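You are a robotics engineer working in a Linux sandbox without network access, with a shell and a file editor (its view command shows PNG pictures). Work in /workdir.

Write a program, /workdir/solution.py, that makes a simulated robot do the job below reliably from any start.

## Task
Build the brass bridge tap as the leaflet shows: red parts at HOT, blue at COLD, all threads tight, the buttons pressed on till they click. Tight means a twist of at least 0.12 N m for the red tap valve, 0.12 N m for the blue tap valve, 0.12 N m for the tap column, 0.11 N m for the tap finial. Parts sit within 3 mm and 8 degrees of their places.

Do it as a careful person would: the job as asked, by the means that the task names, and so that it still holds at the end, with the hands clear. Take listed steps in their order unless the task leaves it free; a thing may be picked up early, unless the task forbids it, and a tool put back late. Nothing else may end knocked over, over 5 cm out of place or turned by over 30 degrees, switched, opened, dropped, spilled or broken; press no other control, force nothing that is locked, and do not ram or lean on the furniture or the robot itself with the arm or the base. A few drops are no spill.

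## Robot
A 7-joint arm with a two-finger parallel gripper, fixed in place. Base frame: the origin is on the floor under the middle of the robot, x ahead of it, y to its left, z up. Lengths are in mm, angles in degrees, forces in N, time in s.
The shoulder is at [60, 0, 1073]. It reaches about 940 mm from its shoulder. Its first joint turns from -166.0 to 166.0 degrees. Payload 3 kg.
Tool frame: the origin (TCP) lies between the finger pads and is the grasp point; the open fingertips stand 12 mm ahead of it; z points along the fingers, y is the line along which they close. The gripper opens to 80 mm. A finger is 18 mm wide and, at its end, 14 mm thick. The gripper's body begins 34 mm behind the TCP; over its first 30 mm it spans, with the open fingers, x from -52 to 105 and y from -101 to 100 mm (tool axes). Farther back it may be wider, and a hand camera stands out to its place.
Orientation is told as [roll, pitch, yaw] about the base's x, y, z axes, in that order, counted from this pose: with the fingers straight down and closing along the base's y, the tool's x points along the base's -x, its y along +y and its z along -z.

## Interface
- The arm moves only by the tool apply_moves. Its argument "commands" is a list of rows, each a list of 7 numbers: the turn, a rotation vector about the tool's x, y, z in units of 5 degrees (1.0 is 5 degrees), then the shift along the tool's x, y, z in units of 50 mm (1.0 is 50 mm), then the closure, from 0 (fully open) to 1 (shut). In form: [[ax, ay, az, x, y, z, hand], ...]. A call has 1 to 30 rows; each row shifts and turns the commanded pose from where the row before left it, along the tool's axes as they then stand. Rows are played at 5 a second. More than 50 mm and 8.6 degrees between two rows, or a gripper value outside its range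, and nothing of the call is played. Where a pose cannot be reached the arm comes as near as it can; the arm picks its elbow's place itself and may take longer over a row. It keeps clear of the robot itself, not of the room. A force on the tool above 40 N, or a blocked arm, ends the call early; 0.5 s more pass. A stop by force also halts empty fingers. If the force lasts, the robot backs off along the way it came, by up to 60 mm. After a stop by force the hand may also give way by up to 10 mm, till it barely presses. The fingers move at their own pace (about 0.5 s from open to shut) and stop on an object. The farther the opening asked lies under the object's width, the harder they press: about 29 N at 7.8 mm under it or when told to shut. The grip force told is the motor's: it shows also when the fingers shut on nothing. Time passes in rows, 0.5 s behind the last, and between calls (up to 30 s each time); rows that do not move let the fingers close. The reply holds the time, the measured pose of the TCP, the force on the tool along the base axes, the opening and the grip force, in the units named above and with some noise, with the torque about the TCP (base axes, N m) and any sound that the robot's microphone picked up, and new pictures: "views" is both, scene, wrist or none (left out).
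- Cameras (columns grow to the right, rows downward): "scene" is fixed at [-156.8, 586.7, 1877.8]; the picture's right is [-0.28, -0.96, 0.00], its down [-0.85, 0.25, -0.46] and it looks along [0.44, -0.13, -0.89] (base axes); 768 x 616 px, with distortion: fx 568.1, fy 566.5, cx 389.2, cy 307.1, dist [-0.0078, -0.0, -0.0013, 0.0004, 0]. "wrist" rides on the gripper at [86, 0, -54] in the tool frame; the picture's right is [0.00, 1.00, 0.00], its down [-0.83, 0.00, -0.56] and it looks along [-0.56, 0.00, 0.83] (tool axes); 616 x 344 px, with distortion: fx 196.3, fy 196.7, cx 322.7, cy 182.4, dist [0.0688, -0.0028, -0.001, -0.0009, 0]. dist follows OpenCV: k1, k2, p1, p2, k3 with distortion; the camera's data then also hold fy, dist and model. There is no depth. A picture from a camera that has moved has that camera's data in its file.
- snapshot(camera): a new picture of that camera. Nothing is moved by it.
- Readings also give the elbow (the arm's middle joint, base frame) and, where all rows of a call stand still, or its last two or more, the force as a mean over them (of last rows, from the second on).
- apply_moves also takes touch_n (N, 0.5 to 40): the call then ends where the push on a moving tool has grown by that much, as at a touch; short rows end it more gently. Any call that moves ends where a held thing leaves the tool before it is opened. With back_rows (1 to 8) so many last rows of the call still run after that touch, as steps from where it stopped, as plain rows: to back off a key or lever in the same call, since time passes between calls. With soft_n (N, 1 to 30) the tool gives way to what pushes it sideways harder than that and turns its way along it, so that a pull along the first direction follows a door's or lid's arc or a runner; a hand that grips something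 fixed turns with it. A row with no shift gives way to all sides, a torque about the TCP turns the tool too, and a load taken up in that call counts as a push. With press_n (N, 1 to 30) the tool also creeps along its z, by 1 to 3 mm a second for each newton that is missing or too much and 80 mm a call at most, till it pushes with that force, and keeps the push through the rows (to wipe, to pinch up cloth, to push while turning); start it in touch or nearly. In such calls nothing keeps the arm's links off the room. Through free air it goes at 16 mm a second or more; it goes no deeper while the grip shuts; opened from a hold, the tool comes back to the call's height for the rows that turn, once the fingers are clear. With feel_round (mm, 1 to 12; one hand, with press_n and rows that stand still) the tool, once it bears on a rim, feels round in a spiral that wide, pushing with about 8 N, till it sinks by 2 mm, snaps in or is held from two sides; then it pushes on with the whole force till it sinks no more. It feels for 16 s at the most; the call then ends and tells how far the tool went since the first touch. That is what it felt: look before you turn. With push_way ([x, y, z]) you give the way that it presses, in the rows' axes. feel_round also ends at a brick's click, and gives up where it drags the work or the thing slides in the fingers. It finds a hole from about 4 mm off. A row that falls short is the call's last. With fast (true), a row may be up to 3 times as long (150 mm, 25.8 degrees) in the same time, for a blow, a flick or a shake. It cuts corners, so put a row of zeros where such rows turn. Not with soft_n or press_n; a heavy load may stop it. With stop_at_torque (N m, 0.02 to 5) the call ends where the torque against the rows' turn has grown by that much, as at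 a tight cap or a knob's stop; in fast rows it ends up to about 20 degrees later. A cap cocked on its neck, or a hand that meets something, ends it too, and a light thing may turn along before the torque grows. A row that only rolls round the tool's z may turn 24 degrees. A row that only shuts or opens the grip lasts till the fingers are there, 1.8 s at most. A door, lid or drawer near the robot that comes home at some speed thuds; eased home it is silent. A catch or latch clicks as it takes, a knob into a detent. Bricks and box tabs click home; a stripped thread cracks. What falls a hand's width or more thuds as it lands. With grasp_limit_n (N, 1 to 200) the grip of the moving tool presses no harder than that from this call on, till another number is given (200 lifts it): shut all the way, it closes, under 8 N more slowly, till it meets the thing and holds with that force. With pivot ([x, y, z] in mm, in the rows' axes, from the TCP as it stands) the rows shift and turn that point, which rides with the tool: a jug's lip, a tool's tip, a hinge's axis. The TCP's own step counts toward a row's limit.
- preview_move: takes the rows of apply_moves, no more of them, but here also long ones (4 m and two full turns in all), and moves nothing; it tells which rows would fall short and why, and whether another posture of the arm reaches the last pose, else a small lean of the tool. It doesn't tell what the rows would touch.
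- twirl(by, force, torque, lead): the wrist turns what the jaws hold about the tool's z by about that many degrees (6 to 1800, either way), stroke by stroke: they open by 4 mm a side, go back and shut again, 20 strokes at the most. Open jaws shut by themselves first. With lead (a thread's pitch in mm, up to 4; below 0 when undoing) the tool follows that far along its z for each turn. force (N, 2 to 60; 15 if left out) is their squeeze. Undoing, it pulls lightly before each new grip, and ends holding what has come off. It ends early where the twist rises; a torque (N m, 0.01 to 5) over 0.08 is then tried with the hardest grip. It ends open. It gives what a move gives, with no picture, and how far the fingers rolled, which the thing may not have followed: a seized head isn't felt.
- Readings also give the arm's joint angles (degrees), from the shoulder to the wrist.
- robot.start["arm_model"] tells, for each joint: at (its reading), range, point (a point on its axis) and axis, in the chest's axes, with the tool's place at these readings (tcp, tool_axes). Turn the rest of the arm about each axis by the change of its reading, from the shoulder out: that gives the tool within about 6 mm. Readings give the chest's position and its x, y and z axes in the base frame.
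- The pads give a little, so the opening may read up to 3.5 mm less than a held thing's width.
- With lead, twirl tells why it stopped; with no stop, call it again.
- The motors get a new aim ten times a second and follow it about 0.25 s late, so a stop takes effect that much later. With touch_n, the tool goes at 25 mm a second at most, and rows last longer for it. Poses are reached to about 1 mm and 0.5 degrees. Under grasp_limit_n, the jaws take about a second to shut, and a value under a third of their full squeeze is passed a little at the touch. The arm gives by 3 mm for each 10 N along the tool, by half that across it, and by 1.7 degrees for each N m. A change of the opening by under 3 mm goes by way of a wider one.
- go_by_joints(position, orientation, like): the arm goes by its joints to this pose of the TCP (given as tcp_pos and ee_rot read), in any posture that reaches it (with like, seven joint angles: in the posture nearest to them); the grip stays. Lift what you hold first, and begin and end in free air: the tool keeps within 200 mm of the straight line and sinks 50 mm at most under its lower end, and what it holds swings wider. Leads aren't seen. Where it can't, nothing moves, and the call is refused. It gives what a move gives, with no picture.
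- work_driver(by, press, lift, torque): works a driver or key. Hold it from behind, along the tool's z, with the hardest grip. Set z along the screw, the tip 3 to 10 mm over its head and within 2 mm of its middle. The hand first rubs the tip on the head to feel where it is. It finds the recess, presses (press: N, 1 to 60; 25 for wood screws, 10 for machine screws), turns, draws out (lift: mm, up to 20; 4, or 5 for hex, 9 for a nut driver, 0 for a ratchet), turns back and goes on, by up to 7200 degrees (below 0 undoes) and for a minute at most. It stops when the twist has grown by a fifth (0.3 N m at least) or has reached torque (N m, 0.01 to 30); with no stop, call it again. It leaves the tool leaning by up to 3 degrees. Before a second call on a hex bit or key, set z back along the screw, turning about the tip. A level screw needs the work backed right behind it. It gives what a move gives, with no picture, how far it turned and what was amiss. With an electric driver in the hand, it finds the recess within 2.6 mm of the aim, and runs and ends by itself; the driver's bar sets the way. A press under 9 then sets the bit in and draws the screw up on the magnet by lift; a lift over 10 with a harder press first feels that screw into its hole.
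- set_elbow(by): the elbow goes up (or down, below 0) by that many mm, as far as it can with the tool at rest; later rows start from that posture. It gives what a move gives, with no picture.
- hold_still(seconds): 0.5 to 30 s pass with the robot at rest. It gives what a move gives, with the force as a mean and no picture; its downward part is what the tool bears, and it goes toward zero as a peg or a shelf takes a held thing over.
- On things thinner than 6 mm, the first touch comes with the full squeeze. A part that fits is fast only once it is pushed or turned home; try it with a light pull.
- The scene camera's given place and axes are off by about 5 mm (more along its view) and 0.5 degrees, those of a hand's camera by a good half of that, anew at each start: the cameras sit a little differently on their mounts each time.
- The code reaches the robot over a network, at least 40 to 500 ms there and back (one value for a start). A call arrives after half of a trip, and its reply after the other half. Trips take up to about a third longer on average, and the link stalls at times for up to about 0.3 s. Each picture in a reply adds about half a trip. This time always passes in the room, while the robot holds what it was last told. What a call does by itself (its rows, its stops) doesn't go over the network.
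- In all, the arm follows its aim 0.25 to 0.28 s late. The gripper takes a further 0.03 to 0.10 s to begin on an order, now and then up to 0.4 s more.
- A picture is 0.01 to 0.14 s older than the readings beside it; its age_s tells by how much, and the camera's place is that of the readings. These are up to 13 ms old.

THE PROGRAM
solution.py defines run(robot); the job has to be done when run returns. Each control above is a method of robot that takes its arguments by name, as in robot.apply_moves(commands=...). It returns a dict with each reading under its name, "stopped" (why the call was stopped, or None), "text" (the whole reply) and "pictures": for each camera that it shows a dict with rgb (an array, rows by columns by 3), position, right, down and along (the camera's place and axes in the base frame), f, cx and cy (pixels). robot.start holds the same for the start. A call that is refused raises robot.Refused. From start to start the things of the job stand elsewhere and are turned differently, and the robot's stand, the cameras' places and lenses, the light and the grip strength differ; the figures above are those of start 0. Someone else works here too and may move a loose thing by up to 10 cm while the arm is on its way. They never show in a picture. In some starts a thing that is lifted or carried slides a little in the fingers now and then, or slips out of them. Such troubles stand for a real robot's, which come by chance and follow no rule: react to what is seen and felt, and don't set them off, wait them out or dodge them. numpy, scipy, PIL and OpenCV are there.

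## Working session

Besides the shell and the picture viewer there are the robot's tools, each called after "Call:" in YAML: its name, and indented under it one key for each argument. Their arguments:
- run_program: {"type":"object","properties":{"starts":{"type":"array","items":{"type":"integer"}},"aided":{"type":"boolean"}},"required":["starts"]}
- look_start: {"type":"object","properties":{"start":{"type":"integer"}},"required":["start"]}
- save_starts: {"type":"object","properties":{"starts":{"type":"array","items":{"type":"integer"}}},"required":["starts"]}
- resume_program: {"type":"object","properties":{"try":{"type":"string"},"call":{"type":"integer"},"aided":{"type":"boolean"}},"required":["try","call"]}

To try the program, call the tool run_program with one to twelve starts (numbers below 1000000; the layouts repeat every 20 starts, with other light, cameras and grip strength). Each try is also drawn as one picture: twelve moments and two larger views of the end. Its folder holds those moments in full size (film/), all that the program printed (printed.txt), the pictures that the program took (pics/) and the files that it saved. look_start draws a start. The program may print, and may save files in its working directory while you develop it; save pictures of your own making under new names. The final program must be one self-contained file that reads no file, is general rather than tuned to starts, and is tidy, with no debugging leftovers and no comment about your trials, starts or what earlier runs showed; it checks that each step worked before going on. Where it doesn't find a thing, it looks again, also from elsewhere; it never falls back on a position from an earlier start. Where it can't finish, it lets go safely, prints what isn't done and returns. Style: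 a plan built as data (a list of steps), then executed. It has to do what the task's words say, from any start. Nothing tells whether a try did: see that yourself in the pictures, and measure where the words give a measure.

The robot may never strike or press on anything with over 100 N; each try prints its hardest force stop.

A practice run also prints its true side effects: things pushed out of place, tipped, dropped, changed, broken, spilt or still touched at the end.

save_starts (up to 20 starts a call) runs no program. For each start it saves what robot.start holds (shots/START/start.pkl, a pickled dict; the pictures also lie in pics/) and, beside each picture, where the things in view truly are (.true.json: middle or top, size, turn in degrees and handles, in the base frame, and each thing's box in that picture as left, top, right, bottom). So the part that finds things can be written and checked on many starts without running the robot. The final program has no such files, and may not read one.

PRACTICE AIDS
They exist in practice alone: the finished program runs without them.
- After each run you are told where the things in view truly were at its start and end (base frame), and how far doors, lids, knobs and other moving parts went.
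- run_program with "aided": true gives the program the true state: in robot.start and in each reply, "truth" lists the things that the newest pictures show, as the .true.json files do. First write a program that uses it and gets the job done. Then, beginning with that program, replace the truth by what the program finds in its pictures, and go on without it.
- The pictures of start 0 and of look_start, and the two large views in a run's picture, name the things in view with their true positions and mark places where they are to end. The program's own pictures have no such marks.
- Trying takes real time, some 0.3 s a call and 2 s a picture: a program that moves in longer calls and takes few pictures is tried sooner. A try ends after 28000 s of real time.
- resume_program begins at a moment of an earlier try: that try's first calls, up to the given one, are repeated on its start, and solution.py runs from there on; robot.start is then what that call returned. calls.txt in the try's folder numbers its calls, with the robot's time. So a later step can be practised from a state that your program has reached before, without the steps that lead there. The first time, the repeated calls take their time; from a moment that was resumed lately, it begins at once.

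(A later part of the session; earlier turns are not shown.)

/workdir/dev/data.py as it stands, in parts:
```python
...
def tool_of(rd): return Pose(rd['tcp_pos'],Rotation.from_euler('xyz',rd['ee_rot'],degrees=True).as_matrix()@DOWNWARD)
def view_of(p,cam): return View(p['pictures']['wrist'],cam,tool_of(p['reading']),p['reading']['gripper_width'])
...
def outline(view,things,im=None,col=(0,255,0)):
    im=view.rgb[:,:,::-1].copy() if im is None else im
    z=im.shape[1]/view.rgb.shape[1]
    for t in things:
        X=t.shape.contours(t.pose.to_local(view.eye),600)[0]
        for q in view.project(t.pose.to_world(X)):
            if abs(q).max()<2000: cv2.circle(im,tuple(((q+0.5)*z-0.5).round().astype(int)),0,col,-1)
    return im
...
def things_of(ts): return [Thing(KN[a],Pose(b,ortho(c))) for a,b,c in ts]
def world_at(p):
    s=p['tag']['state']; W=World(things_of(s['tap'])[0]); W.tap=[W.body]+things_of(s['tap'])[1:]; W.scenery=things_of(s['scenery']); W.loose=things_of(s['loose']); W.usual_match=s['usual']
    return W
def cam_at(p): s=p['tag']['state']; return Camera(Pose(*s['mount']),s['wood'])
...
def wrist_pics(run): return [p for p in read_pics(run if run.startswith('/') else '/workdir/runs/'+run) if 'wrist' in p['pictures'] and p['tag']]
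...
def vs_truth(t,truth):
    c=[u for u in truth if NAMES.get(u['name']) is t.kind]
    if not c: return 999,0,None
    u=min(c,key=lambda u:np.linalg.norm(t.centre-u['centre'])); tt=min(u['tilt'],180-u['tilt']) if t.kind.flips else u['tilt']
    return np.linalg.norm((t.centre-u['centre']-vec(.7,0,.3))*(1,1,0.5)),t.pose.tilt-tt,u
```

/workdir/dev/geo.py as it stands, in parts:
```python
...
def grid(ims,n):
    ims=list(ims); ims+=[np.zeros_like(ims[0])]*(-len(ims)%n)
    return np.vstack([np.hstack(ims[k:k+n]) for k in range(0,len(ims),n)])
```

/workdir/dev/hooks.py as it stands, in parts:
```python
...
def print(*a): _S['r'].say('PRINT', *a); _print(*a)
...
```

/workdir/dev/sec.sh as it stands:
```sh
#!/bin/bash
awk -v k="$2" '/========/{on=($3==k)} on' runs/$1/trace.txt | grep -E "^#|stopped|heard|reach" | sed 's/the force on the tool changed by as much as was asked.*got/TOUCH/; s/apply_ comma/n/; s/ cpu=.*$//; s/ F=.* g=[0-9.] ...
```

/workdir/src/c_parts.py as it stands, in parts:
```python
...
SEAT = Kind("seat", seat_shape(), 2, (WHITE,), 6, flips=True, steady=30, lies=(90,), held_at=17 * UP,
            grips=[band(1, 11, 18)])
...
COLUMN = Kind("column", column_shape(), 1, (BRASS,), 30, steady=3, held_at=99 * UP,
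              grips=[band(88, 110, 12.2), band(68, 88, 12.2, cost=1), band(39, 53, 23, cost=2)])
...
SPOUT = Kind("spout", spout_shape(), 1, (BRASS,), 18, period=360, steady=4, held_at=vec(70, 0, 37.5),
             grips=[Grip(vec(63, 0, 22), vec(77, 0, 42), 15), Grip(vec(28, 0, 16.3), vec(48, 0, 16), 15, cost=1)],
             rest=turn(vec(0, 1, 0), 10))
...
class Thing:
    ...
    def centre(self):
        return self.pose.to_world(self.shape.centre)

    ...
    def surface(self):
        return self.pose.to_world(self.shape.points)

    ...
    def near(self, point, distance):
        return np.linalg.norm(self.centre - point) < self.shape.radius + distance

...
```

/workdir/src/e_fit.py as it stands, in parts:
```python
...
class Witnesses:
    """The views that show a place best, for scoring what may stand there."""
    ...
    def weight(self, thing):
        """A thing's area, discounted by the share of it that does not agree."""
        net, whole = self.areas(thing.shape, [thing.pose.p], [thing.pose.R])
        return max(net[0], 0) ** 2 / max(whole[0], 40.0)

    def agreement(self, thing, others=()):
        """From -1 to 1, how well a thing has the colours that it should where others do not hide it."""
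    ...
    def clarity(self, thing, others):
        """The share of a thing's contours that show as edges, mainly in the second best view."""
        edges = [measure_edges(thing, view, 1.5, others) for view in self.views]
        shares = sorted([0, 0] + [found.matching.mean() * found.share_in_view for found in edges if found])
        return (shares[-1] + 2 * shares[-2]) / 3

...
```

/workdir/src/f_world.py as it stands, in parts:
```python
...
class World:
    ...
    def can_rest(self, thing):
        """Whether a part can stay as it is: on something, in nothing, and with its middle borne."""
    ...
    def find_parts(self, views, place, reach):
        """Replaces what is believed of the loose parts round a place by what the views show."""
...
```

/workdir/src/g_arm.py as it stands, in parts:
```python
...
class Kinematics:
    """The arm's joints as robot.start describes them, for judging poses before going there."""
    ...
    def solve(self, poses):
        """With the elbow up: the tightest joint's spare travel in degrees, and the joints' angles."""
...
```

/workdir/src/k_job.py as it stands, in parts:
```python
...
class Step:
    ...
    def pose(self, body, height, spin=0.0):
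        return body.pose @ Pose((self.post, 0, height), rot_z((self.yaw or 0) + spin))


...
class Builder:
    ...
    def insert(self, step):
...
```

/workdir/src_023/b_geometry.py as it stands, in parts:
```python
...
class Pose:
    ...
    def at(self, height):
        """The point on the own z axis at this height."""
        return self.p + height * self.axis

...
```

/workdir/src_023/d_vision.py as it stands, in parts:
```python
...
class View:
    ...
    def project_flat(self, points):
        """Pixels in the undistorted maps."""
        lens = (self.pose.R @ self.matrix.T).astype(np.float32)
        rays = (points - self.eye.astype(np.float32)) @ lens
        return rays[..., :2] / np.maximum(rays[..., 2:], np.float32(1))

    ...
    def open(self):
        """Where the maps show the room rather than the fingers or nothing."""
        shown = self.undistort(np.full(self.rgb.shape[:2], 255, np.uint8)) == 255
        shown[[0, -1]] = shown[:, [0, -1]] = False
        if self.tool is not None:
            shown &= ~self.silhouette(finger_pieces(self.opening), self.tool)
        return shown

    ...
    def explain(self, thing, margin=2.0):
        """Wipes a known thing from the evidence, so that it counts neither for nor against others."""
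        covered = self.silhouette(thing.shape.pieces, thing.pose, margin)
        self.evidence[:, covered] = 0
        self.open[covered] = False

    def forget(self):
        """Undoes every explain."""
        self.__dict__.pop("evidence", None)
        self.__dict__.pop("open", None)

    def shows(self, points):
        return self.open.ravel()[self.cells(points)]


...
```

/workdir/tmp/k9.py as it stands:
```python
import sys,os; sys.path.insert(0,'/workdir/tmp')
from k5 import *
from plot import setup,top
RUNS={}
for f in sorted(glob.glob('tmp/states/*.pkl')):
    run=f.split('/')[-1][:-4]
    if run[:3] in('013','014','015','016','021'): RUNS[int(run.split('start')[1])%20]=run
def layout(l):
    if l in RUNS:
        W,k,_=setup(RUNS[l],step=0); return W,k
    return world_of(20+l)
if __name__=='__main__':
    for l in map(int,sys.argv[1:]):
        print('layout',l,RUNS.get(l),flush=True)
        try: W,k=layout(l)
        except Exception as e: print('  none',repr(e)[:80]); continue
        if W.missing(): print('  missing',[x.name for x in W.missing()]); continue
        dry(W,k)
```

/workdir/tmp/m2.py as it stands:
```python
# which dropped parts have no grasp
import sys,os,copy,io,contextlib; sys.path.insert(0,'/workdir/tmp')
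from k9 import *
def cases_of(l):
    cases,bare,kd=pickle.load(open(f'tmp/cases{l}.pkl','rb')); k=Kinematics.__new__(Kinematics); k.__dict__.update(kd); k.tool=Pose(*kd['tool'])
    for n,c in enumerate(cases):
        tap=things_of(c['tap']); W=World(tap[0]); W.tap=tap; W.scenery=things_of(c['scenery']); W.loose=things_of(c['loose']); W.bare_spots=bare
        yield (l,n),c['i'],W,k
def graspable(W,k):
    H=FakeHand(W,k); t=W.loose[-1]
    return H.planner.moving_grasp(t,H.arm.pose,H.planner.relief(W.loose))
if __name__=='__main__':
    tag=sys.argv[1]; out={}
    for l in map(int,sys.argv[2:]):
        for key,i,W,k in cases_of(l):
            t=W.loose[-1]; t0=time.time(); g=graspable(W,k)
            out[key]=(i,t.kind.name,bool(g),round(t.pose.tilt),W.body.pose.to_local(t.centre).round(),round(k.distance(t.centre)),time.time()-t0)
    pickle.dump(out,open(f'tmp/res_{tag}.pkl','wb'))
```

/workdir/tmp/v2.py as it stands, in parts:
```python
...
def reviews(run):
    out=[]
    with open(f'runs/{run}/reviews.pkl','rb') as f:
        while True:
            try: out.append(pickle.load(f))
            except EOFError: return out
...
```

Call:
run_program:
  starts: [28,29,30,31,32,33,34,36]
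  aided: true

```text
start 28: the program ran to its end; ended at 1668 s after 787 calls; force stops 0; side effects: bt seal1 on the floor; picture: runs/025_start28/film.png
truly, at the start (base frame, mm): bridge tap body middle [650.0, 270.0, 949.0], turned -90.0 degrees; valve seat middle [738.0, 357.0, 910.0], turned -7.0 degrees; valve cover middle [478.0, 332.0, 917.0], turned -60.0 degrees; cross handle middle [618.0, -18.0, 924.0], turned -83.0 degrees; valve seat middle [733.0, 454.0, 910.0], turned 20.0 degrees; valve cover middle [741.0, -149.0, 929.0], turned -22.0 degrees; cross handle middle [654.0, -135.0, 924.0], turned -23.0 degrees; spout seal middle [581.0, -154.0, 915.0], turned 85.0 degrees; swan spout middle [741.0, -20.0, 948.0], turned -5.0 degrees; spout seal middle [549.0, 297.0, 908.0], turned 161.0 degrees; red tap valve middle [582.0, 605.0, 933.0], turned -107.0 degrees; red tap button middle [654.0, 438.0, 930.0], turned 179.0 degrees; blue tap valve middle [529.0, 608.0, 933.0], turned 21.0 degrees; blue tap button middle [615.0, 504.0, 930.0], turned -9.0 degrees; tap column middle [542.0, 368.0, 968.0], turned -40.0 degrees; tap finial middle [747.0, 548.0, 921.0], turned -165.0 degrees
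truly, at the end (base frame, mm): bridge tap body middle [650.0, 270.0, 949.0], turned -90.0 degrees; valve cover middle [651.0, 355.0, 1007.0], turned -53.0 degrees; cross handle middle [650.0, 185.0, 1029.0], turned -91.0 degrees; valve cover middle [651.0, 185.0, 1007.0], turned -2.0 degrees; cross handle middle [651.0, 355.0, 1029.0], turned 1.0 degrees; spout seal middle [650.0, 271.0, 1054.0], turned 108.0 degrees; swan spout middle [586.0, 244.0, 1091.0], turned -68.0 degrees; spout seal middle [278.0, 73.0, 4.0], turned 143.0 degrees; red tap button middle [650.0, 355.0, 1045.0], turned -179.0 degrees; blue tap button middle [650.0, 185.0, 1045.0], turned 19.0 degrees; tap column middle [650.0, 270.0, 1050.0], turned 28.0 degrees; tap finial middle [747.0, 548.0, 921.0], turned -165.0 degrees; parts board middle [669.0, -28.0, 924.0], turned -95.0 degrees; leaflet middle [903.0, 305.0, 1037.0], turned -93.0 degrees
seat at HOT: the fingers closed to 14 mm on the red button
seat at HOT: the seal slipped out of the fingers
cover at HOT: the cover slipped out of the fingers
seal at the middle post: the seal slipped out of the fingers
spout at the middle post: the spout slipped out of the fingers
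Giving up: no seal is to be seen
Not done: spout at the middle post, seal at the middle post, finial at the middle post

start 29: the program ran to its end; ended at 978 s after 469 calls; force stops 0; side effects: none; picture: runs/025_start29/film.png
truly, at the start (base frame, mm): bridge tap body middle [384.0, 531.0, 949.0], turned -42.0 degrees; valve seat middle [309.0, 740.0, 910.0], turned -85.0 degrees; valve cover middle [657.0, 312.0, 929.0], turned -49.0 degrees; cross handle middle [449.0, 319.0, 924.0], turned -41.0 degrees; valve seat middle [151.0, 607.0, 928.0], turned 45.0 degrees; valve cover middle [337.0, 347.0, 917.0], turned -131.0 degrees; cross handle middle [660.0, 165.0, 912.0], turned 40.0 degrees; spout seal middle [676.0, 435.0, 908.0], turned -123.0 degrees; swan spout middle [446.0, 622.0, 929.0], turned -130.0 degrees; spout seal middle [508.0, 370.0, 920.0], turned 1.0 degrees; red tap valve middle [267.0, 501.0, 933.0], turned -45.0 degrees; red tap button middle [113.0, 798.0, 912.0], turned -130.0 degrees; blue tap valve middle [300.0, 413.0, 933.0], turned -128.0 degrees; blue tap button middle [62.0, 680.0, 930.0], turned -108.0 degrees; tap column middle [9.0, 722.0, 968.0], turned 158.0 degrees; tap finial middle [101.0, 562.0, 921.0], turned -179.0 degrees
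truly, at the end (base frame, mm): bridge tap body middle [384.0, 531.0, 949.0], turned -42.0 degrees; valve cover middle [321.0, 588.0, 1007.0], turned -179.0 degrees; cross handle middle [321.0, 587.0, 1029.0], turned -40.0 degrees; valve cover middle [447.0, 473.0, 1007.0], turned -99.0 degrees; cross handle middle [447.0, 474.0, 1029.0], turned 137.0 degrees; spout seal middle [676.0, 435.0, 908.0], turned -123.0 degrees; swan spout middle [558.0, 243.0, 941.0], turned -94.0 degrees; spout seal middle [531.0, 329.0, 920.0], turned 4.0 degrees; red tap button middle [321.0, 587.0, 1045.0], turned -155.0 degrees; blue tap valve middle [447.0, 474.0, 1015.0], turned -132.0 degrees; blue tap button middle [345.0, 543.0, 938.0], turned -129.0 degrees; tap column middle [9.0, 722.0, 968.0], turned 158.0 degrees; tap finial middle [101.0, 562.0, 921.0], turned -179.0 degrees; parts block middle [163.0, 686.0, 913.0], turned -45.0 degrees; parts board middle [552.0, 304.0, 924.0], turned -45.0 degrees; leaflet middle [553.0, 745.0, 1037.0], turned -40.0 degrees
cover at HOT: the cover slipped out of the fingers
blue button at COLD: the blue button slipped out of the fingers
blue button at COLD: there is no way to grasp the blue button
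blue button at COLD: there is no way to grasp the blue button
blue button at COLD: there is no way to grasp the blue button
blue button at COLD: there is no way to grasp the blue button
blue button at COLD: there is no way to grasp the blue button
blue button at COLD: there is no way to grasp the blue button
blue button at COLD: there is no way to grasp the blue button
blue button at COLD: there is no way to grasp the blue button
blue button at COLD: there is no way to grasp the blue button
blue button at COLD: there is no way to grasp the blue button
blue button at COLD: there is no way to grasp the blue button
blue button at COLD: there is no way to grasp the blue button
blue button at COLD: there is no way to grasp the blue button
blue button at COLD: there is no way to grasp the blue button
blue button at COLD: there is no way to grasp the blue button
Giving up: the blue button at COLD does not come right
Not done: blue button at COLD, column at the middle post, seal at the middle post, spout at the middle post, seal at the middle post, finial at the middle post

start 30: the program ran to its end; ended at 1714 s after 716 calls; force stops 0; side effects: none; picture: runs/025_start30/film.png
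truly, at the start (base frame, mm): bridge tap body middle [250.0, 585.0, 949.0], turned -53.0 degrees; valve seat middle [-45.0, 672.0, 910.0], turned 145.0 degrees; valve cover middle [163.0, 473.0, 917.0], turned -76.0 degrees; cross handle middle [378.0, 403.0, 924.0], turned 120.0 degrees; valve seat middle [128.0, 869.0, 910.0], turned 178.0 degrees; valve cover middle [417.0, 336.0, 929.0], turned -170.0 degrees; cross handle middle [535.0, 338.0, 924.0], turned 125.0 degrees; spout seal middle [390.0, 631.0, 908.0], turned 150.0 degrees; swan spout middle [537.0, 446.0, 948.0], turned 44.0 degrees; spout seal middle [347.0, 279.0, 908.0], turned 163.0 degrees; red tap valve middle [19.0, 600.0, 933.0], turned 98.0 degrees; red tap button middle [164.0, 846.0, 912.0], turned -138.0 degrees; blue tap valve middle [270.0, 748.0, 933.0], turned 50.0 degrees; blue tap button middle [75.0, 737.0, 930.0], turned -44.0 degrees; tap column middle [-50.0, 792.0, 968.0], turned 59.0 degrees; tap finial middle [97.0, 598.0, 914.0], turned 45.0 degrees
truly, at the end (base frame, mm): bridge tap body middle [250.0, 585.0, 949.0], turned -53.0 degrees; valve cover middle [300.0, 518.0, 1007.0], turned -70.0 degrees; cross handle middle [198.0, 653.0, 1029.0], turned 127.0 degrees; valve cover middle [199.0, 652.0, 1007.0], turned -70.0 degrees; cross handle middle [301.0, 518.0, 1029.0], turned 125.0 degrees; spout seal middle [250.0, 585.0, 1100.0], turned 147.0 degrees; swan spout middle [195.0, 543.0, 1093.0], turned -53.0 degrees; spout seal middle [250.0, 585.0, 1054.0], turned -120.0 degrees; red tap button middle [198.0, 653.0, 1045.0], turned -134.0 degrees; blue tap button middle [301.0, 517.0, 1045.0], turned -84.0 degrees; tap column middle [250.0, 585.0, 1050.0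], turned 127.0 degrees; tap finial middle [250.0, 585.0, 1122.0], turned 114.0 degrees; leaflet middle [549.0, 675.0, 1037.0], turned -49.0 degrees; parts board middle [499.0, 385.0, 924.0], turned -45.0 degrees
red valve at HOT: the red valve slipped out of the fingers
blue valve at COLD: the blue valve slipped out of the fingers
seal at the middle post: the seal slipped out of the fingers
finial at the middle post: the finial slipped out of the fingers
pinch finial
The tap is built.

start 31: the program ran to its end; ended at 1504 s after 656 calls; force stops 0; side effects: none; picture: runs/025_start31/film.png
truly, at the start (base frame, mm): bridge tap body middle [647.0, -358.0, 949.0], turned -131.0 degrees; valve seat middle [842.0, -183.0, 928.0], turned 167.0 degrees; valve cover middle [377.0, -357.0, 917.0], turned 79.0 degrees; cross handle middle [280.0, -509.0, 919.0], turned 3.0 degrees; valve seat middle [762.0, -370.0, 910.0], turned -139.0 degrees; valve cover middle [512.0, -322.0, 917.0], turned -24.0 degrees; cross handle middle [300.0, -627.0, 912.0], turned -28.0 degrees; spout seal middle [603.0, -562.0, 908.0], turned -141.0 degrees; swan spout middle [514.0, -572.0, 935.0], turned -141.0 degrees; spout seal middle [448.0, -463.0, 920.0], turned 105.0 degrees; red tap valve middle [648.0, -194.0, 933.0], turned 125.0 degrees; red tap button middle [714.0, -130.0, 930.0], turned 49.0 degrees; blue tap valve middle [942.0, -10.0, 933.0], turned -150.0 degrees; blue tap button middle [735.0, -22.0, 912.0], turned 74.0 degrees; tap column middle [550.0, -268.0, 968.0], turned 43.0 degrees; tap finial middle [896.0, -192.0, 921.0], turned -105.0 degrees
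truly, at the end (base frame, mm): bridge tap body middle [646.0, -355.0, 949.0], turned -131.0 degrees; valve cover middle [703.0, -292.0, 1007.0], turned 151.0 degrees; cross handle middle [703.0, -291.0, 1029.0], turned 49.0 degrees; valve cover middle [591.0, -419.0, 1007.0], turned -7.0 degrees; cross handle middle [590.0, -419.0, 1029.0], turned -42.0 degrees; spout seal middle [646.0, -355.0, 1054.0], turned 158.0 degrees; swan spout middle [595.0, -310.0, 1093.0], turned -132.0 degrees; spout seal middle [647.0, -356.0, 1100.0], turned 54.0 degrees; red tap button middle [703.0, -292.0, 1045.0], turned 55.0 degrees; blue tap button middle [590.0, -419.0, 1045.0], turned 50.0 degrees; tap column middle [646.0, -355.0, 1050.0], turned -113.0 degrees; tap finial middle [646.0, -355.0, 1122.0], turned -169.0 degrees; parts board middle [419.0, -528.0, 924.0], turned -137.0 degrees; leaflet middle [842.0, -520.0, 1037.0], turned -137.0 degrees
seat at HOT: the seat slipped out of the fingers
seat at HOT: there is no way to grasp the seat
red valve at HOT: the red valve slipped out of the fingers
handle at COLD: the handle slipped out of the fingers
blue button at COLD: the blue button slipped out of the fingers
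The tap is built.

start 32: the program ran to its end; ended at 1299 s after 689 calls; force stops 0; side effects: none; picture: runs/025_start32/film.png
truly, at the start (base frame, mm): bridge tap body middle [299.0, 537.0, 949.0], turned -42.0 degrees; valve seat middle [83.0, 509.0, 910.0], turned -159.0 degrees; valve cover middle [374.0, 272.0, 929.0], turned -166.0 degrees; cross handle middle [469.0, 221.0, 924.0], turned -48.0 degrees; valve seat middle [11.0, 614.0, 910.0], turned 37.0 degrees; valve cover middle [228.0, 424.0, 917.0], turned 59.0 degrees; cross handle middle [587.0, 204.0, 912.0], turned 22.0 degrees; spout seal middle [284.0, 381.0, 908.0], turned 100.0 degrees; swan spout middle [495.0, 359.0, 948.0], turned 47.0 degrees; spout seal middle [470.0, 538.0, 908.0], turned -25.0 degrees; red tap valve middle [144.0, 549.0, 933.0], turned 16.0 degrees; red tap button middle [66.0, 795.0, 912.0], turned -39.0 degrees; blue tap valve middle [395.0, 620.0, 933.0], turned 163.0 degrees; blue tap button middle [40.0, 762.0, 912.0], turned 104.0 degrees; tap column middle [-56.0, 801.0, 968.0], turned -47.0 degrees; tap finial middle [235.0, 729.0, 914.0], turned 94.0 degrees
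truly, at the end (base frame, mm): bridge tap body middle [298.0, 537.0, 949.0], turned -42.0 degrees; valve cover middle [362.0, 480.0, 1007.0], turned -117.0 degrees; cross handle middle [362.0, 480.0, 1029.0], turned -42.0 degrees; valve cover middle [235.0, 594.0, 1007.0], turned 89.0 degrees; cross handle middle [235.0, 593.0, 1029.0], turned 137.0 degrees; swan spout middle [276.0, 471.0, 1091.0], turned -18.0 degrees; red tap button middle [235.0, 593.0, 1045.0], turned -44.0 degrees; blue tap button middle [362.0, 480.0, 1045.0], turned 7.0 degrees; tap column middle [298.0, 537.0, 1050.0], turned 86.0 degrees; tap finial middle [177.0, 637.0, 915.0], turned -114.0 degrees; parts block middle [92.0, 686.0, 913.0], turned -45.0 degrees; leaflet middle [469.0, 751.0, 1037.0], turned -43.0 degrees
blue valve at COLD: the blue valve slipped out of the fingers
pinch blue valve
cover at HOT: the cover slipped out of the fingers
cover at COLD: the cover slipped out of the fingers
finial at the middle post: the finial slipped out of the fingers
pinch finial
finial at the middle post: the finial slipped out of the fingers
pinch finial
finial at the middle post: the fingers closed to 12 mm on the finial
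pinch finial
finial at the middle post: the fingers closed to 12 mm on the finial
finial at the middle post: there is no way to grasp the finial
finial at the middle post: there is no way to grasp the finial
finial at the middle post: there is no way to grasp the finial
finial at the middle post: there is no way to grasp the finial
finial at the middle post: there is no way to grasp the finial
finial at the middle post: there is no way to grasp the finial
finial at the middle post: there is no way to grasp the finial
finial at the middle post: there is no way to grasp the finial
finial at the middle post: there is no way to grasp the finial
finial at the middle post: there is no way to grasp the finial
finial at the middle post: there is no way to grasp the finial
finial at the middle post: there is no way to grasp the finial
Giving up: the finial at the middle post does not come right
Not done: spout at the middle post, finial at the middle post

start 33: the program ran to its end; ended at 2681 s after 1195 calls; force stops 0; side effects: bt seal1 on the floor; picture: runs/025_start33/film.png
truly, at the start (base frame, mm): bridge tap body middle [650.0, 120.0, 949.0], turned -90.0 degrees; valve seat middle [561.0, 223.0, 910.0], turned 98.0 degrees; valve cover middle [510.0, 104.0, 917.0], turned -111.0 degrees; cross handle middle [523.0, -347.0, 912.0], turned 169.0 degrees; valve seat middle [725.0, 316.0, 910.0], turned -107.0 degrees; valve cover middle [763.0, -164.0, 917.0], turned 99.0 degrees; cross handle middle [673.0, -326.0, 912.0], turned 139.0 degrees; spout seal middle [486.0, -218.0, 908.0], turned 114.0 degrees; swan spout middle [752.0, 139.0, 929.0], turned -173.0 degrees; spout seal middle [739.0, -71.0, 908.0], turned -130.0 degrees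; red tap valve middle [523.0, 47.0, 933.0], turned 133.0 degrees; red tap button middle [695.0, 421.0, 930.0], turned -52.0 degrees; blue tap valve middle [616.0, 512.0, 933.0], turned 64.0 degrees; blue tap button middle [611.0, 456.0, 912.0], turned -74.0 degrees; tap column middle [509.0, 187.0, 968.0], turned -104.0 degrees; tap finial middle [749.0, 397.0, 921.0], turned 83.0 degrees
truly, at the end (base frame, mm): bridge tap body middle [649.0, 120.0, 949.0], turned -90.0 degrees; valve cover middle [649.0, 205.0, 1007.0], turned -136.0 degrees; valve cover middle [651.0, 35.0, 1007.0], turned -36.0 degrees; cross handle middle [650.0, 35.0, 1029.0], turned 179.0 degrees; spout seal middle [649.0, 120.0, 1054.0], turned 96.0 degrees; swan spout middle [586.0, 91.0, 1091.0], turned -66.0 degrees; spout seal middle [534.0, 583.0, 14.0], turned 63.0 degrees; blue tap button middle [650.0, 35.0, 1045.0], turned -60.0 degrees; tap column middle [649.0, 120.0, 1050.0], turned -131.0 degrees; parts board middle [605.0, -175.0, 924.0], turned -90.0 degrees
seat at HOT: the seat slipped out of the fingers
seat at COLD: the fingers closed to 10 mm on the seat
cover at HOT: the cover slipped out of the fingers
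cover at HOT: the cover slipped out of the fingers
cover at HOT: the cover slipped out of the fingers
spout at the middle post: there is no way to grasp the spout
spout at the middle post: there is no way to grasp the spout
spout at the middle post: the spout slipped out of the fingers
spout at the middle post: it does not go onto its post
spout at the middle post: it does not go onto its post
seal at the middle post: the seal slipped out of the fingers
Giving up: no seal is to be seen
Not done: spout at the middle post, seal at the middle post, finial at the middle post

start 34: the program ran to its end; ended at 1601 s after 705 calls; force stops 0; side effects: none; picture: runs/025_start34/film.png
truly, at the start (base frame, mm): bridge tap body middle [445.0, 517.0, 949.0], turned -44.0 degrees; valve seat middle [443.0, 665.0, 910.0], turned 124.0 degrees; valve cover middle [443.0, 374.0, 917.0], turned -121.0 degrees; cross handle middle [607.0, 312.0, 924.0], turned 69.0 degrees; valve seat middle [347.0, 763.0, 910.0], turned 60.0 degrees; valve cover middle [617.0, 122.0, 917.0], turned -138.0 degrees; cross handle middle [684.0, 226.0, 924.0], turned -53.0 degrees; spout seal middle [631.0, 188.0, 920.0], turned 104.0 degrees; swan spout middle [783.0, 429.0, 929.0], turned 18.0 degrees; spout seal middle [539.0, 361.0, 920.0], turned -107.0 degrees; red tap valve middle [393.0, 403.0, 933.0], turned 63.0 degrees; red tap button middle [420.0, 713.0, 912.0], turned 36.0 degrees; blue tap valve middle [342.0, 442.0, 933.0], turned 42.0 degrees; blue tap button middle [293.0, 629.0, 912.0], turned 30.0 degrees; tap column middle [284.0, 519.0, 968.0], turned -16.0 degrees; tap finial middle [251.0, 569.0, 921.0], turned 148.0 degrees
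truly, at the end (base frame, mm): bridge tap body middle [446.0, 517.0, 949.0], turned -44.0 degrees; valve cover middle [506.0, 458.0, 1007.0], turned -64.0 degrees; cross handle middle [385.0, 577.0, 1029.0], turned 45.0 degrees; valve cover middle [386.0, 577.0, 1007.0], turned -180.0 degrees; cross handle middle [507.0, 458.0, 1029.0], turned -44.0 degrees; spout seal middle [446.0, 518.0, 1100.0], turned 76.0 degrees; swan spout middle [399.0, 467.0, 1093.0], turned -43.0 degrees; spout seal middle [446.0, 518.0, 1054.0], turned -96.0 degrees; red tap button middle [385.0, 577.0, 1045.0], turned 46.0 degrees; blue tap button middle [506.0, 458.0, 1045.0], turned -173.0 degrees; tap column middle [446.0, 517.0, 1050.0], turned 30.0 degrees; tap finial middle [446.0, 517.0, 1122.0], turned 56.0 degrees; parts board middle [622.0, 304.0, 924.0], turned -45.0 degrees; leaflet middle [602.0, 744.0, 1037.0], turned -41.0 degrees
cover at COLD: the cover slipped out of the fingers
blue button at COLD: the blue button slipped out of the fingers
seal at the middle post: the seal slipped out of the fingers
seal at the middle post: the seal slipped out of the fingers
The tap is built.

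start 36: the program ran to its end; ended at 1507 s after 695 calls; force stops 2, the hardest at 43 N; side effects: none; picture: runs/025_start36/film.png
truly, at the start (base frame, mm): bridge tap body middle [297.0, 486.0, 949.0], turned -45.0 degrees; valve seat middle [-69.0, 629.0, 910.0], turned -177.0 degrees; valve cover middle [545.0, 353.0, 917.0], turned -73.0 degrees; cross handle middle [456.0, 491.0, 912.0], turned -118.0 degrees; valve seat middle [-11.0, 548.0, 910.0], turned -29.0 degrees; cross handle middle [346.0, 187.0, 912.0], turned 20.0 degrees; spout seal middle [229.0, 352.0, 908.0], turned 172.0 degrees; swan spout middle [436.0, 381.0, 929.0], turned -52.0 degrees; spout seal middle [259.0, 283.0, 908.0], turned 32.0 degrees; red tap valve middle [373.0, 554.0, 933.0], turned -99.0 degrees; red tap button middle [91.0, 781.0, 912.0], turned 70.0 degrees; blue tap valve middle [239.0, 722.0, 933.0], turned -135.0 degrees; blue tap button middle [38.0, 714.0, 912.0], turned 14.0 degrees; tap column middle [120.0, 466.0, 968.0], turned -104.0 degrees; tap finial middle [127.0, 768.0, 915.0], turned 107.0 degrees; parts block middle [92.0, 615.0, 913.0], turned -45.0 degrees
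truly, at the end (base frame, mm): bridge tap body middle [296.0, 483.0, 949.0], turned -45.0 degrees; valve cover middle [356.0, 423.0, 1007.0], turned -101.0 degrees; cross handle middle [235.0, 543.0, 1029.0], turned -135.0 degrees; valve cover middle [235.0, 543.0, 1007.0], turned 93.0 degrees; cross handle middle [355.0, 423.0, 1029.0], turned 45.0 degrees; spout seal middle [517.0, 421.0, 908.0], turned 164.0 degrees; swan spout middle [488.0, 227.0, 941.0], turned -61.0 degrees; spout seal middle [84.0, 615.0, 926.0], turned 122.0 degrees; red tap button middle [236.0, 543.0, 1045.0], turned 56.0 degrees; blue tap button middle [356.0, 423.0, 1045.0], turned -16.0 degrees; tap column middle [328.0, 549.0, 919.0], turned 38.0 degrees; tap finial middle [127.0, 768.0, 915.0], turned 107.0 degrees; leaflet middle [473.0, 697.0, 1037.0], turned -45.0 degrees; parts block middle [92.0, 615.0, 913.0], turned -45.0 degrees
seat at COLD: the seat slipped out of the fingers
pinch seat
cover at HOT: the cover slipped out of the fingers
pinch cover
cover at HOT: the fingers met something on the way to the cover
cover at HOT: a move ended early: stopped in row 7: the force on the tool passed its limit at 43 N (the readings are from after the stop); the commanded pose is now the measured one
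cover at HOT: there is no way to grasp the column
cover at HOT: there is no way to grasp the column
cover at HOT: there is no way to grasp the column
cover at HOT: the cover slipped out of the fingers
cover at COLD: the cover slipped out of the fingers
blue button at COLD: the blue button slipped out of the fingers
column at the middle post: there is no way to grasp the column
column at the middle post: there is no way to grasp the column
column at the middle post: there is no way to grasp the column
column at the middle post: there is no way to grasp the column
column at the middle post: there is no way to grasp the column
column at the middle post: there is no way to grasp the column
column at the middle post: there is no way to grasp the column
column at the middle post: there is no way to grasp the column
column at the middle post: there is no way to grasp the column
column at the middle post: there is no way to grasp the column
column at the middle post: there is no way to grasp the column
column at the middle post: there is no way to grasp the column
column at the middle post: there is no way to grasp the column
column at the middle post: there is no way to grasp the column
column at the middle post: there is no way to grasp the column
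column at the middle post: there is no way to grasp the column
Giving up: the column at the middle post does not come right
Not done: column at the middle post, seal at the middle post, spout at the middle post, seal at the middle post, finial at the middle post
```

```bash
cd /workdir && n=$(grep -n "PRINT pinch cover" runs/025_start36/trace.txt | cut -d: -f1); sed -n "$((n-3)),$((n+26))p" runs/025_start36/trace.txt | sed 's/the force on the tool changed by as much as was asked.*got/TOUCH/; s/apply_ comma/n/; s/ cpu=.*$//; s/ T=\[[^]]*\]//; s/(the readings.*//' | cut -c1-230; grep -n "passed its limit" runs/025_start36/trace.txt | cut -c1-150
```

```text
# < inspect cover c=[361.7,599.2,917.6] tilt=180 m=0.29 err=[-0.3,-0.8,0.6] truetilt=180
# > shift cover
# > pick cover cost=92.0 open=49.424602453183496 lean=28
# PRINT pinch cover
294 n=7 t=711.9 p=[361.9,588.8,988.4] r=[-0.2,-27.6,97.5] F=[0.2,0.1,0.9] w=49.1 g=0.1
295 n=4 touch=6 t=713.7 p=[362.2,588.7,967.5] r=[0.3,-28.3,96.7] F=[0.4,-0.3,-1.0] w=49.1 g=0.1
296 n=4 touch=4 t=715.5 p=[363.1,594.9,947.2] r=[0.2,-28.2,97.2] F=[-0.4,0.1,0.2] w=49.1 g=0.0
297 n=4 touch=4 t=717.2 p=[363.3,596.2,941.9] r=[-0.5,-27.7,97.4] F=[-0.7,-0.8,-0.3] w=49.1 g=0.0 the wrist leant on something, up to 31 N hardest press of base, trunk or arm so far: 31 N
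298 n=2 t=718.4 p=[364.7,598.3,943.6] r=[-0.7,-28.0,97.5] F=[-0.6,0.2,0.0] w=49.1 g=0.1 the wrist leant on something, up to 46 N hardest press of base, trunk or arm so far: 45 N stopped in row 2: the arm was blocked (hand on somet
299 n=2 t=719.7 p=[364.9,598.4,943.9] r=[-0.8,-28.1,97.5] F=[-0.2,0.5,0.0] w=49.1 g=0.0 mean force: [-0.04, -0.28, -0.08] the wrist leant on something, up to 9 N hardest press of base, trunk or arm so far: 45 N
# PRINT cover at HOT: the fingers met something on the way to the cover
# > look_about [361.7,599.2,917.6]
300 n=3 t=721.4 p=[363.8,598.0,989.8] r=[-0.7,-28.0,97.4] F=[0.7,0.5,-0.1] w=49.1 g=0.0 the wrist leant on something, up to 8 N hardest press of base, trunk or arm so far: 45 N
301 n=7 t=723.8 p=[365.9,516.9,1071.0] r=[0.1,-0.1,93.1] F=[-0.3,1.1,-1.0] w=80.1 g=0.1 hardest press of base, trunk or arm so far: 45 N
302 snapshot {'camera': 'wrist'} 
303 n=7 t=726.7 p=[248.3,640.7,1079.7] r=[-0.1,0.2,63.5] F=[0.9,0.4,-0.2] w=80.1 g=0.1 hardest press of base, trunk or arm so far: 45 N
304 snapshot {'camera': 'wrist'} 
# < look_about []
305 n=5 t=730.9 p=[381.0,639.1,1044.7] r=[0.0,0.2,63.6] F=[-0.7,0.4,0.9] w=80.1 g=0.1 hardest press of base, trunk or arm so far: 45 N
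306 n=5 touch=6 t=733.0 p=[381.8,638.0,1021.9] r=[-0.1,0.2,63.5] F=[0.0,-0.3,-0.3] w=80.1 g=0.0 hardest press of base, trunk or arm so far: 45 N
307 snapshot {'camera': 'wrist'} 
308 n=2 t=734.9 p=[380.3,638.4,1053.6] r=[-0.1,0.2,63.6] F=[0.1,-0.2,-0.2] w=80.1 g=0.2 hardest press of base, trunk or arm so far: 45 N
309 n=6 t=737.0 p=[428.7,562.1,1001.7] r=[-0.2,-20.2,63.2] F=[0.2,0.1,0.1] w=80.1 g=0.0 hardest press of base, trunk or arm so far: 45 N
310 snapshot {'camera': 'wrist'} 
311 n=8 t=743.6 p=[341.4,675.8,996.9] r=[0.0,-0.1,33.3] F=[-0.5,0.1,0.4] w=80.1 g=0.1 hardest press of base, trunk or arm so far: 45 N
312 snapshot {'camera': 'wrist'} 
313 n=28 t=750.8 p=[301.6,647.5,998.0] r=[0.1,0.2,-146.9] F=[0.0,0.0,2.5] w=80.1 g=0.1 hardest press of base, trunk or arm so far: 45 N
314 snapshot {'camera': 'wrist'} 
# < inspect cover c=[362.1,599.1,917.6] tilt=180 m=0.32 err=[0.1,-0.9,0.6] truetilt=180
# > shift cover
277:201 apply_ comma=2 t=385.2 p=[356.0,424.5,1006.9] r=[0.2,0.2,149.7] F=[-0.4,0.9,0.0] T=[0.02,-0.02,0.02] w=22.2 g=0.0 mean force: [1.69, -0.59, 3.
439:315 apply_ comma=7 t=768.4 p=[344.9,610.4,987.3] r=[2.0,23.7,-159.0] F=[0.4,0.2,-1.5] T=[0.0,0.04,-0.04] w=49.1 g=0.0 hardest press of base, trunk
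440:# PRINT cover at HOT: a move ended early: stopped in row 7: the force on the tool passed its limit at 43 N (the readings are from after the stop);
```

```bash
cd /workdir && grep -E "^(298|315) " runs/025_start36/trace.txt | cut -c150-600; sed -n 270,280p runs/025_start36/trace.txt | sed 's/the force on the tool changed by as much as was asked.*got/TOUCH/; s/apply_ comma/n/; s/ cpu=.*$//; s/ T=\[[^]]*\]//; s/ r=\[[^]]*\]//; s/(the readings.*//' | cut -c1-260; sed -n 437,438p runs/025_start36/trace.txt; grep -c "leant on" runs/*/trace.txt | grep -v ":0"; cat > tmp/v4.py <<'EOF'
import sys; sys.path.insert(0,'/workdir/tmp')
from m2 import *
run='025_start36'; P={p['n']:p for p in wrist_pics(run)}; p=P[314]; W=world_at(p); W.bare_spots=pickle.load(open(f'runs/{run}/bare.pkl','rb')); k=Kinematics(pickle.load(open(f'runs/{run}/start.pkl','rb')))
T1=tool_of(dict(tcp_pos=[363.3,596.2,941.9],ee_rot=[-0.5,-27.7,97.4])); T2=tool_of(dict(tcp_pos=[344.9,610.4,987.3],ee_rot=[2.0,23.7,-159.0])); T0=tool_of(p['reading'])
print([(n,P[n]['reading']['joint angles']) for n in P if 290<n<305],k.solve([T1])[1].round())
for t in W.loose:
    e=vs_truth(t,p['truth'])
    if e[0]>4 and e[2]: print(t.kind.name,t.centre.round(),e[2]['centre'],e[2]['tilt'])
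for n in sorted(P):
    c=[t for t in P[n]['truth'] if t['name']=='tap column']
    if c and 240<n<345: print(n,c[0]['centre'],c[0]['tilt'],end='; ')
nxt=min(n for n in P if n>315)
cv2.imwrite('tmp/v.png',np.vstack([np.hstack([top(W,[T],centre=T1.p,span=500,size=410,spots=False) for T in (T1,T0,T2)]),np.hstack([P[n]['pictures']['wrist']['rgb'][:,:615,::-1] for n in (314,nxt)])]))
EOF
python tmp/v4.py
```

```text
up to 46 N hardest press of base, trunk or arm so far: 45 N stopped in row 2: the arm was blocked (hand on something outside); the commanded pose is now the measured one
 arm so far: 45 N stopped in row 7: the force on the tool passed its limit at 43 N (the readings are from after the stop); the commanded pose is now the measured one
197 snapshot {'camera': 'wrist'} 
# < measure_held held p=[0.4,0.,16.8] tilt=[0.,0.,0.]
# < track_tap True p=[297.6,484.9,904.] yaw=-45.38
198 n=5 touch=4 t=381.2 p=[355.8,424.8,1016.1] F=[0.1,0.1,0.0] w=16.9 g=30.5
199 n=2 t=382.4 p=[356.9,424.7,1014.7] F=[0.5,0.8,-0.1] w=16.9 g=30.9
200 n=4 touch=5 t=384.1 p=[356.3,424.7,1006.5] F=[2.7,0.8,-0.1] w=16.9 g=30.5
# < lower True foot=85.7
201 n=2 t=385.2 p=[356.0,424.5,1006.9] F=[-0.4,0.9,0.0] w=22.2 g=0.0 mean force: [1.69, -0.59, 3.43] stopped in row 1: the force on the tool passed its limit at 40 N 
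202 n=5 t=387.1 p=[356.4,424.1,1044.3] F=[-0.7,0.8,-0.5] w=25.5 g=0.2
203 snapshot {'camera': 'wrist'} 
# < track_tap True p=[297.7,484.7,904.] yaw=-45.58
# > shift cover
# > pick cover cost=72.6 open=49 lean=32
runs/021_start37/trace.txt:21
runs/021_start90/trace.txt:33
runs/025_start36/trace.txt:4
[(293, [30.1, 19.4, 28.0, 112.5, -12.3, 30.8, 1.5]), (302, [20.1, 11.9, 42.0, 106.8, -8.7, 64.4, -27.8]), (304, [41.8, 26.0, 39.4, 87.9, -17.0, 72.4, 20.1])] [[ 63.  22.   0. 115.  39.  24. -68.]]
cover [558.  81. 918.] [362.0, 600.0, 917.0] 180
handle [623. 374. 913.] [624.0, 378.0, 912.0] 0
column [305. 677. 917.] [322.0, 632.0, 968.0] 1
243 [322.0, 632.0, 968.0] 0; 245 [322.0, 632.0, 968.0] 0; 255 [322.0, 632.0, 968.0] 0; 264 [322.0, 632.0, 968.0] 0; 267 [322.0, 632.0, 968.0] 0; 269 [322.0, 632.0, 968.0] 0; 282 [322.0, 632.0, 968.0] 0; 284 [322.0, 632.0, 968.0] 0; 286 [322.0, 632.0, 968.0] 0; 288 [322.0, 632.0, 968.0] 0; 290 [322.0, 632.0, 968.0] 0; 293 [322.0, 632.0, 968.0] 0; 302 [322.0, 632.0, 968.0] 0; 304 [322.0, 632.0, 968.0] 0; 307 [322.0, 632.0, 968.0] 0; 310 [322.0, 632.0, 968.0] 0; 312 [322.0, 632.0, 968.0] 0; 314 [322.0, 632.0, 968.0] 1; 319 [329.0, 549.0, 919.0] 92; 321 [329.0, 549.0, 919.0] 92; 323 [329.0, 549.0, 919.0] 92; 325 [329.0, 549.0, 919.0] 92; 327 [329.0, 549.0, 919.0] 92; 329 [329.0, 549.0, 919.0] 92; 331 [329.0, 549.0, 919.0] 92; 333 [329.0, 549.0, 919.0] 92; 335 [329.0, 549.0, 919.0] 92; 337 [329.0, 549.0, 919.0] 92; 
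```

View /workdir/tmp/v.png

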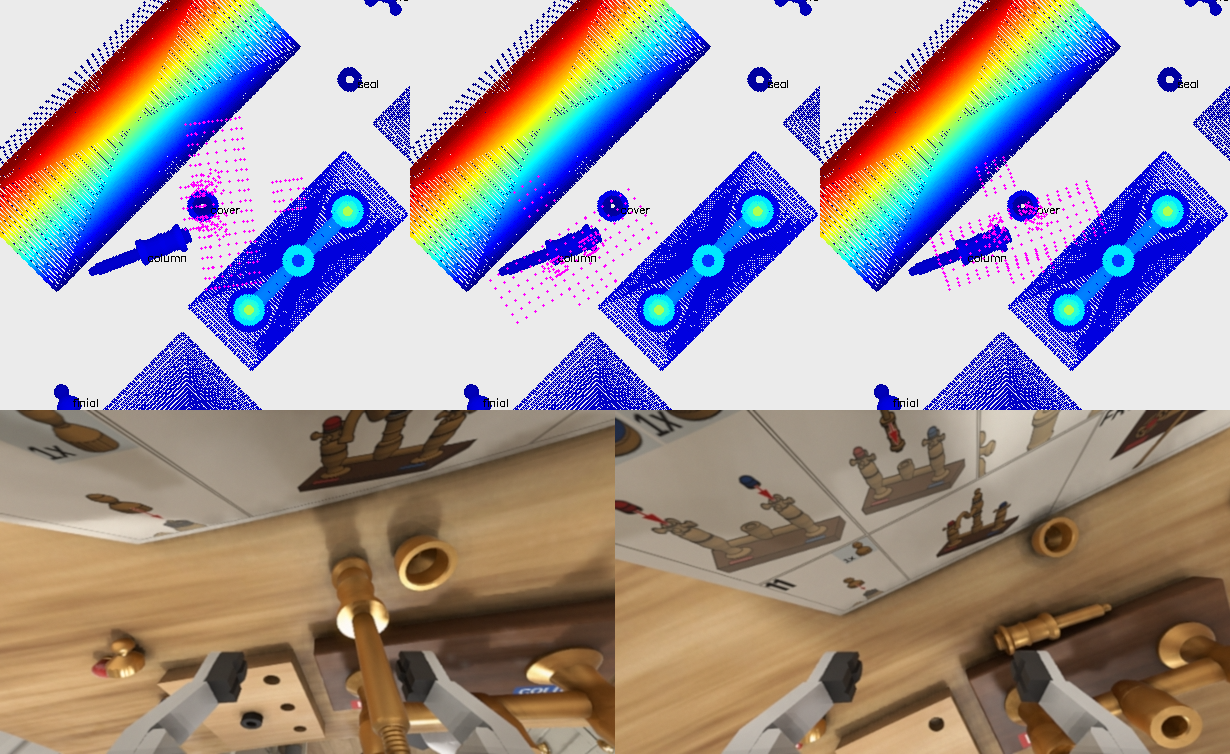

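```bash
cd /workdir && cat > tmp/v5.py <<'EOF'
# reviews after which a rightly known part is wrong or gone, as logged
import sys; sys.path.insert(0,'/workdir/tmp')
from v2 import *
def spoiled(before,after,truth):
    out=[]
    for t in before:
        e,dt,u=vs_truth(t,truth)
        if e<4 and abs(dt)<12 and not any(o.kind is t.kind and np.linalg.norm(o.centre-u['centre'])<7 and abs(o.pose.tilt-t.pose.tilt)<25 for o in after):
            o=[o for o in after if o.kind is t.kind and o.near(t.centre,60)]
            out.append((t,f"{t.kind.name} m={t.clarity:.2f} -> "+(f"tilt {o[0].pose.tilt:.0f} off {np.linalg.norm(o[0].centre-t.centre):.0f} m={o[0].clarity:.2f}" if o else 'gone')))
    return out
if __name__=='__main__':
    tot=0; keep=[]
    for run in sys.argv[1:]:
        P=wrist_pics(run)
        for r in reviews(run):
            last=[p for p in P if p['n']<=r['n']][-1]; nxt=[p for p in P if p['n']>r['n']]
            if not nxt: continue
            tot+=1; s=nxt[0]['tag']['state']
            for t,msg in spoiled(things_of(r['state']['loose']),things_of(s['loose']),last['truth']):
                d=np.linalg.norm((t.centre-r['place'])[:2])
                if d>8: print(run[:3],run[9:],r['n'],f"v{r['count']} reach {r['reach']:.0f} d {d:.0f}",msg)
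    print(tot)
EOF
python tmp/v5.py $(ls runs | grep -E "^02[45]_"); for a in "28 closed.to.14" "33 closed.to.10" "33 no.way.to.grasp.the.spout"; do set -- $a; echo "== $1"; grep -E "^#" runs/025_start$1/trace.txt | grep -B3 -A4 -m1 "$2" | sed 's/ cpu=.*//' | cut -c1-120; done
```

```text
024 21 371 v2 reach 114 d 37 seat m=0.50 -> gone
025 28 238 v2 reach 170 d 151 column m=0.50 -> tilt 86 off 66 m=0.50
025 28 521 v2 reach 50 d 33 spout m=0.50 -> gone
025 31 315 v2 reach 72 d 66 column m=0.50 -> tilt 89 off 73 m=0.50
025 33 118 v2 reach 170 d 103 spout m=0.50 -> gone
025 36 310 v2 reach 72 d 51 column m=0.50 -> tilt 89 off 71 m=0.50
025 36 325 v2 reach 114 d 94 cover m=0.50 -> tilt 92 off 6 m=0.50
637
== 28
# < inspect red button c=[655.1,439.1,930.] tilt=0 m=0.29 err=[1.1,1.1,0.] truetilt=0
# > shift red button
# > pick red button cost=0.3 open=35.4 lean=0
# PRINT seat at HOT: the fingers closed to 14 mm on the red button
# > look_about [655.1,439.1,930.]
# < look_about []
# < inspect seal c=[550.3,298.4,908.3] tilt=7 m=0.41 err=[1.3,1.4,0.3] truetilt=0
# > shift seal
== 33
# < inspect seat c=[561.6,223.,909.9] tilt=0 m=0.56 err=[0.6,0.,-0.1] truetilt=0
# > shift seat
# > pick seat cost=0.7 open=32 lean=4
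# PRINT seat at COLD: the fingers closed to 10 mm on the seat
# > look_about [561.6,223.,909.9]
# < look_about []
# < inspect seat c=[554.5,122.9,909.9] tilt=0 m=0.48 err=[0.5,-0.1,-0.1] truetilt=0
# > shift seat
== 33
# > carry_out ======== 12 spout at the middle post t=1324.7
# < inspect spout c=[745.1,249.4,926.1] tilt=11 m=0.43 err=[1.1,-0.6,-2.9] truetilt=10
# > shift spout
# PRINT spout at the middle post: there is no way to grasp the spout
# < inspect spout c=[744.8,249.6,928.4] tilt=11 m=0.46 err=[0.8,-0.4,-0.6] truetilt=10
# > shift spout
# PRINT spout at the middle post: there is no way to grasp the spout
# < inspect spout c=[744.9,249.9,927.7] tilt=11 m=0.44 err=[0.9,-0.1,-1.3] truetilt=10
```

```bash
cd /workdir && cat > tmp/v6.py <<'EOF'
import sys; sys.path.insert(0,'/workdir/tmp')
from v5 import *
ims=[]
for run,n,kind in [('025_start28',238,COLUMN),('025_start31',315,COLUMN),('025_start36',310,COLUMN),('025_start28',521,SPOUT),('025_start33',118,SPOUT),('024_start21',371,SEAT)]:
    r=[r for r in reviews(run) if r['n']==n][0]; ps=[p for p in wrist_pics(run) if p['n']<=n][-r['count']:]
    p=dict(tag=dict(state=r['state'])); W=world_at(p); cam=cam_at(p); vs=[view_of(q,cam) for q in ps]
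    t=min([t for t in W.loose if t.kind is kind],key=lambda t:np.linalg.norm(t.centre-r['place'])); old=Thing(kind,t.pose); others=[o for o in W.things if o is not t]
    W.explain(vs,others); w=Witnesses(vs,old.centre); w2=Witnesses(vs,old.pose.at(kind.anchor))
    print(run,n,'views',len(w.views),len(w2.views),'shown',[round(v.shows(old.surface[::9]).mean(),2) for v in vs],f'agree {w.agreement(old):.2f} {w.agreement(old,others):.2f} weight {w.weight(old):.0f} clarity {w.clarity(old,others):.2f}',end=' -> ')
    for v in vs: v.forget()
    W.find_parts(vs,r['place'],r['reach']); new=[u for u in W.loose if u.kind is kind and u.near(old.centre,60)]
    print([(round(u.pose.tilt),round(np.linalg.norm(u.centre-old.centre)),round(u.clarity,2),round(w.agreement(u),2),W.can_rest(u)) for u in new])
    ims+=[cv2.resize(outline(v,new,outline(v,[old]),(0,0,255)),(400,223),interpolation=cv2.INTER_AREA) for v in vs]
cv2.imwrite('tmp/v.png',grid(ims,4))
EOF
python tmp/v6.py | sed 's/np.float64//g; s/np.float32//g'; grep -n "def shows" -A14 src/d_vision.py;  grep -n "def explain" -A16 src/d_vision.py
```

```text
025_start28 238 views 2 2 shown [(1.0), (0.93)] agree 0.88 0.88 weight 1530 clarity 0.27 -> [(86, 66, (0.12), (0.0), np.True_)]
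025_start31 315 views 2 2 shown [(1.0), (0.63)] agree 0.95 0.95 weight 1558 clarity 0.31 -> [(89, 73, (0.12), (0.0), np.True_)]
025_start36 310 views 2 2 shown [(0.78), (0.67)] agree 0.95 0.95 weight 1442 clarity 0.23 -> [(89, 71, (0.12), (0.0), False)]
025_start28 521 views 2 1 shown [(0.77), (0.48)] agree 0.89 0.89 weight 1766 clarity 0.15 -> []
025_start33 118 views 2 0 shown [(0.13), (0.42)] agree 0.84 0.84 weight 1019 clarity 0.09 -> []
024_start21 371 views 1 1 shown [(0.83), (0.02)] agree -0.02 0.00 weight 0 clarity 0.10 -> []
139:    def shows(self, points):
140-        return self.open.ravel()[self.cells(points)]
141-
142-
143-def wood_colour(views):
144-    """The commonest colour among the bright, yellowish pixels."""
145-    pixels = np.vstack([view.colours()[::3, ::3][view.open[::3, ::3]] for view in views])
146-    pixels = pixels[pixels[:, 2] > np.percentile(pixels[:, 2], 55)]
147-    return np.median(pixels[pixels[:, 0] > np.percentile(pixels[:, 0], 35)], axis=0)
148-
149-
150-class Grid:
151-    """A square of level cells round a point; rows run along y and columns along x."""
152-
153-    def __init__(self, middle, reach, cell):
128:    def explain(self, thing, margin=2.0):
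129-        """Wipes a known thing from the evidence, so that it counts neither for nor against others."""
130-        covered = self.silhouette(thing.shape.pieces, thing.pose, margin)
131-        self.evidence[:, covered] = 0
132-        self.open[covered] = False
133-
134-    def forget(self):
135-        """Undoes every explain."""
136-        self.__dict__.pop("evidence", None)
137-        self.__dict__.pop("open", None)
138-
139-    def shows(self, points):
140-        return self.open.ravel()[self.cells(points)]
141-
142-
143-def wood_colour(views):
144-    """The commonest colour among the bright, yellowish pixels."""
```

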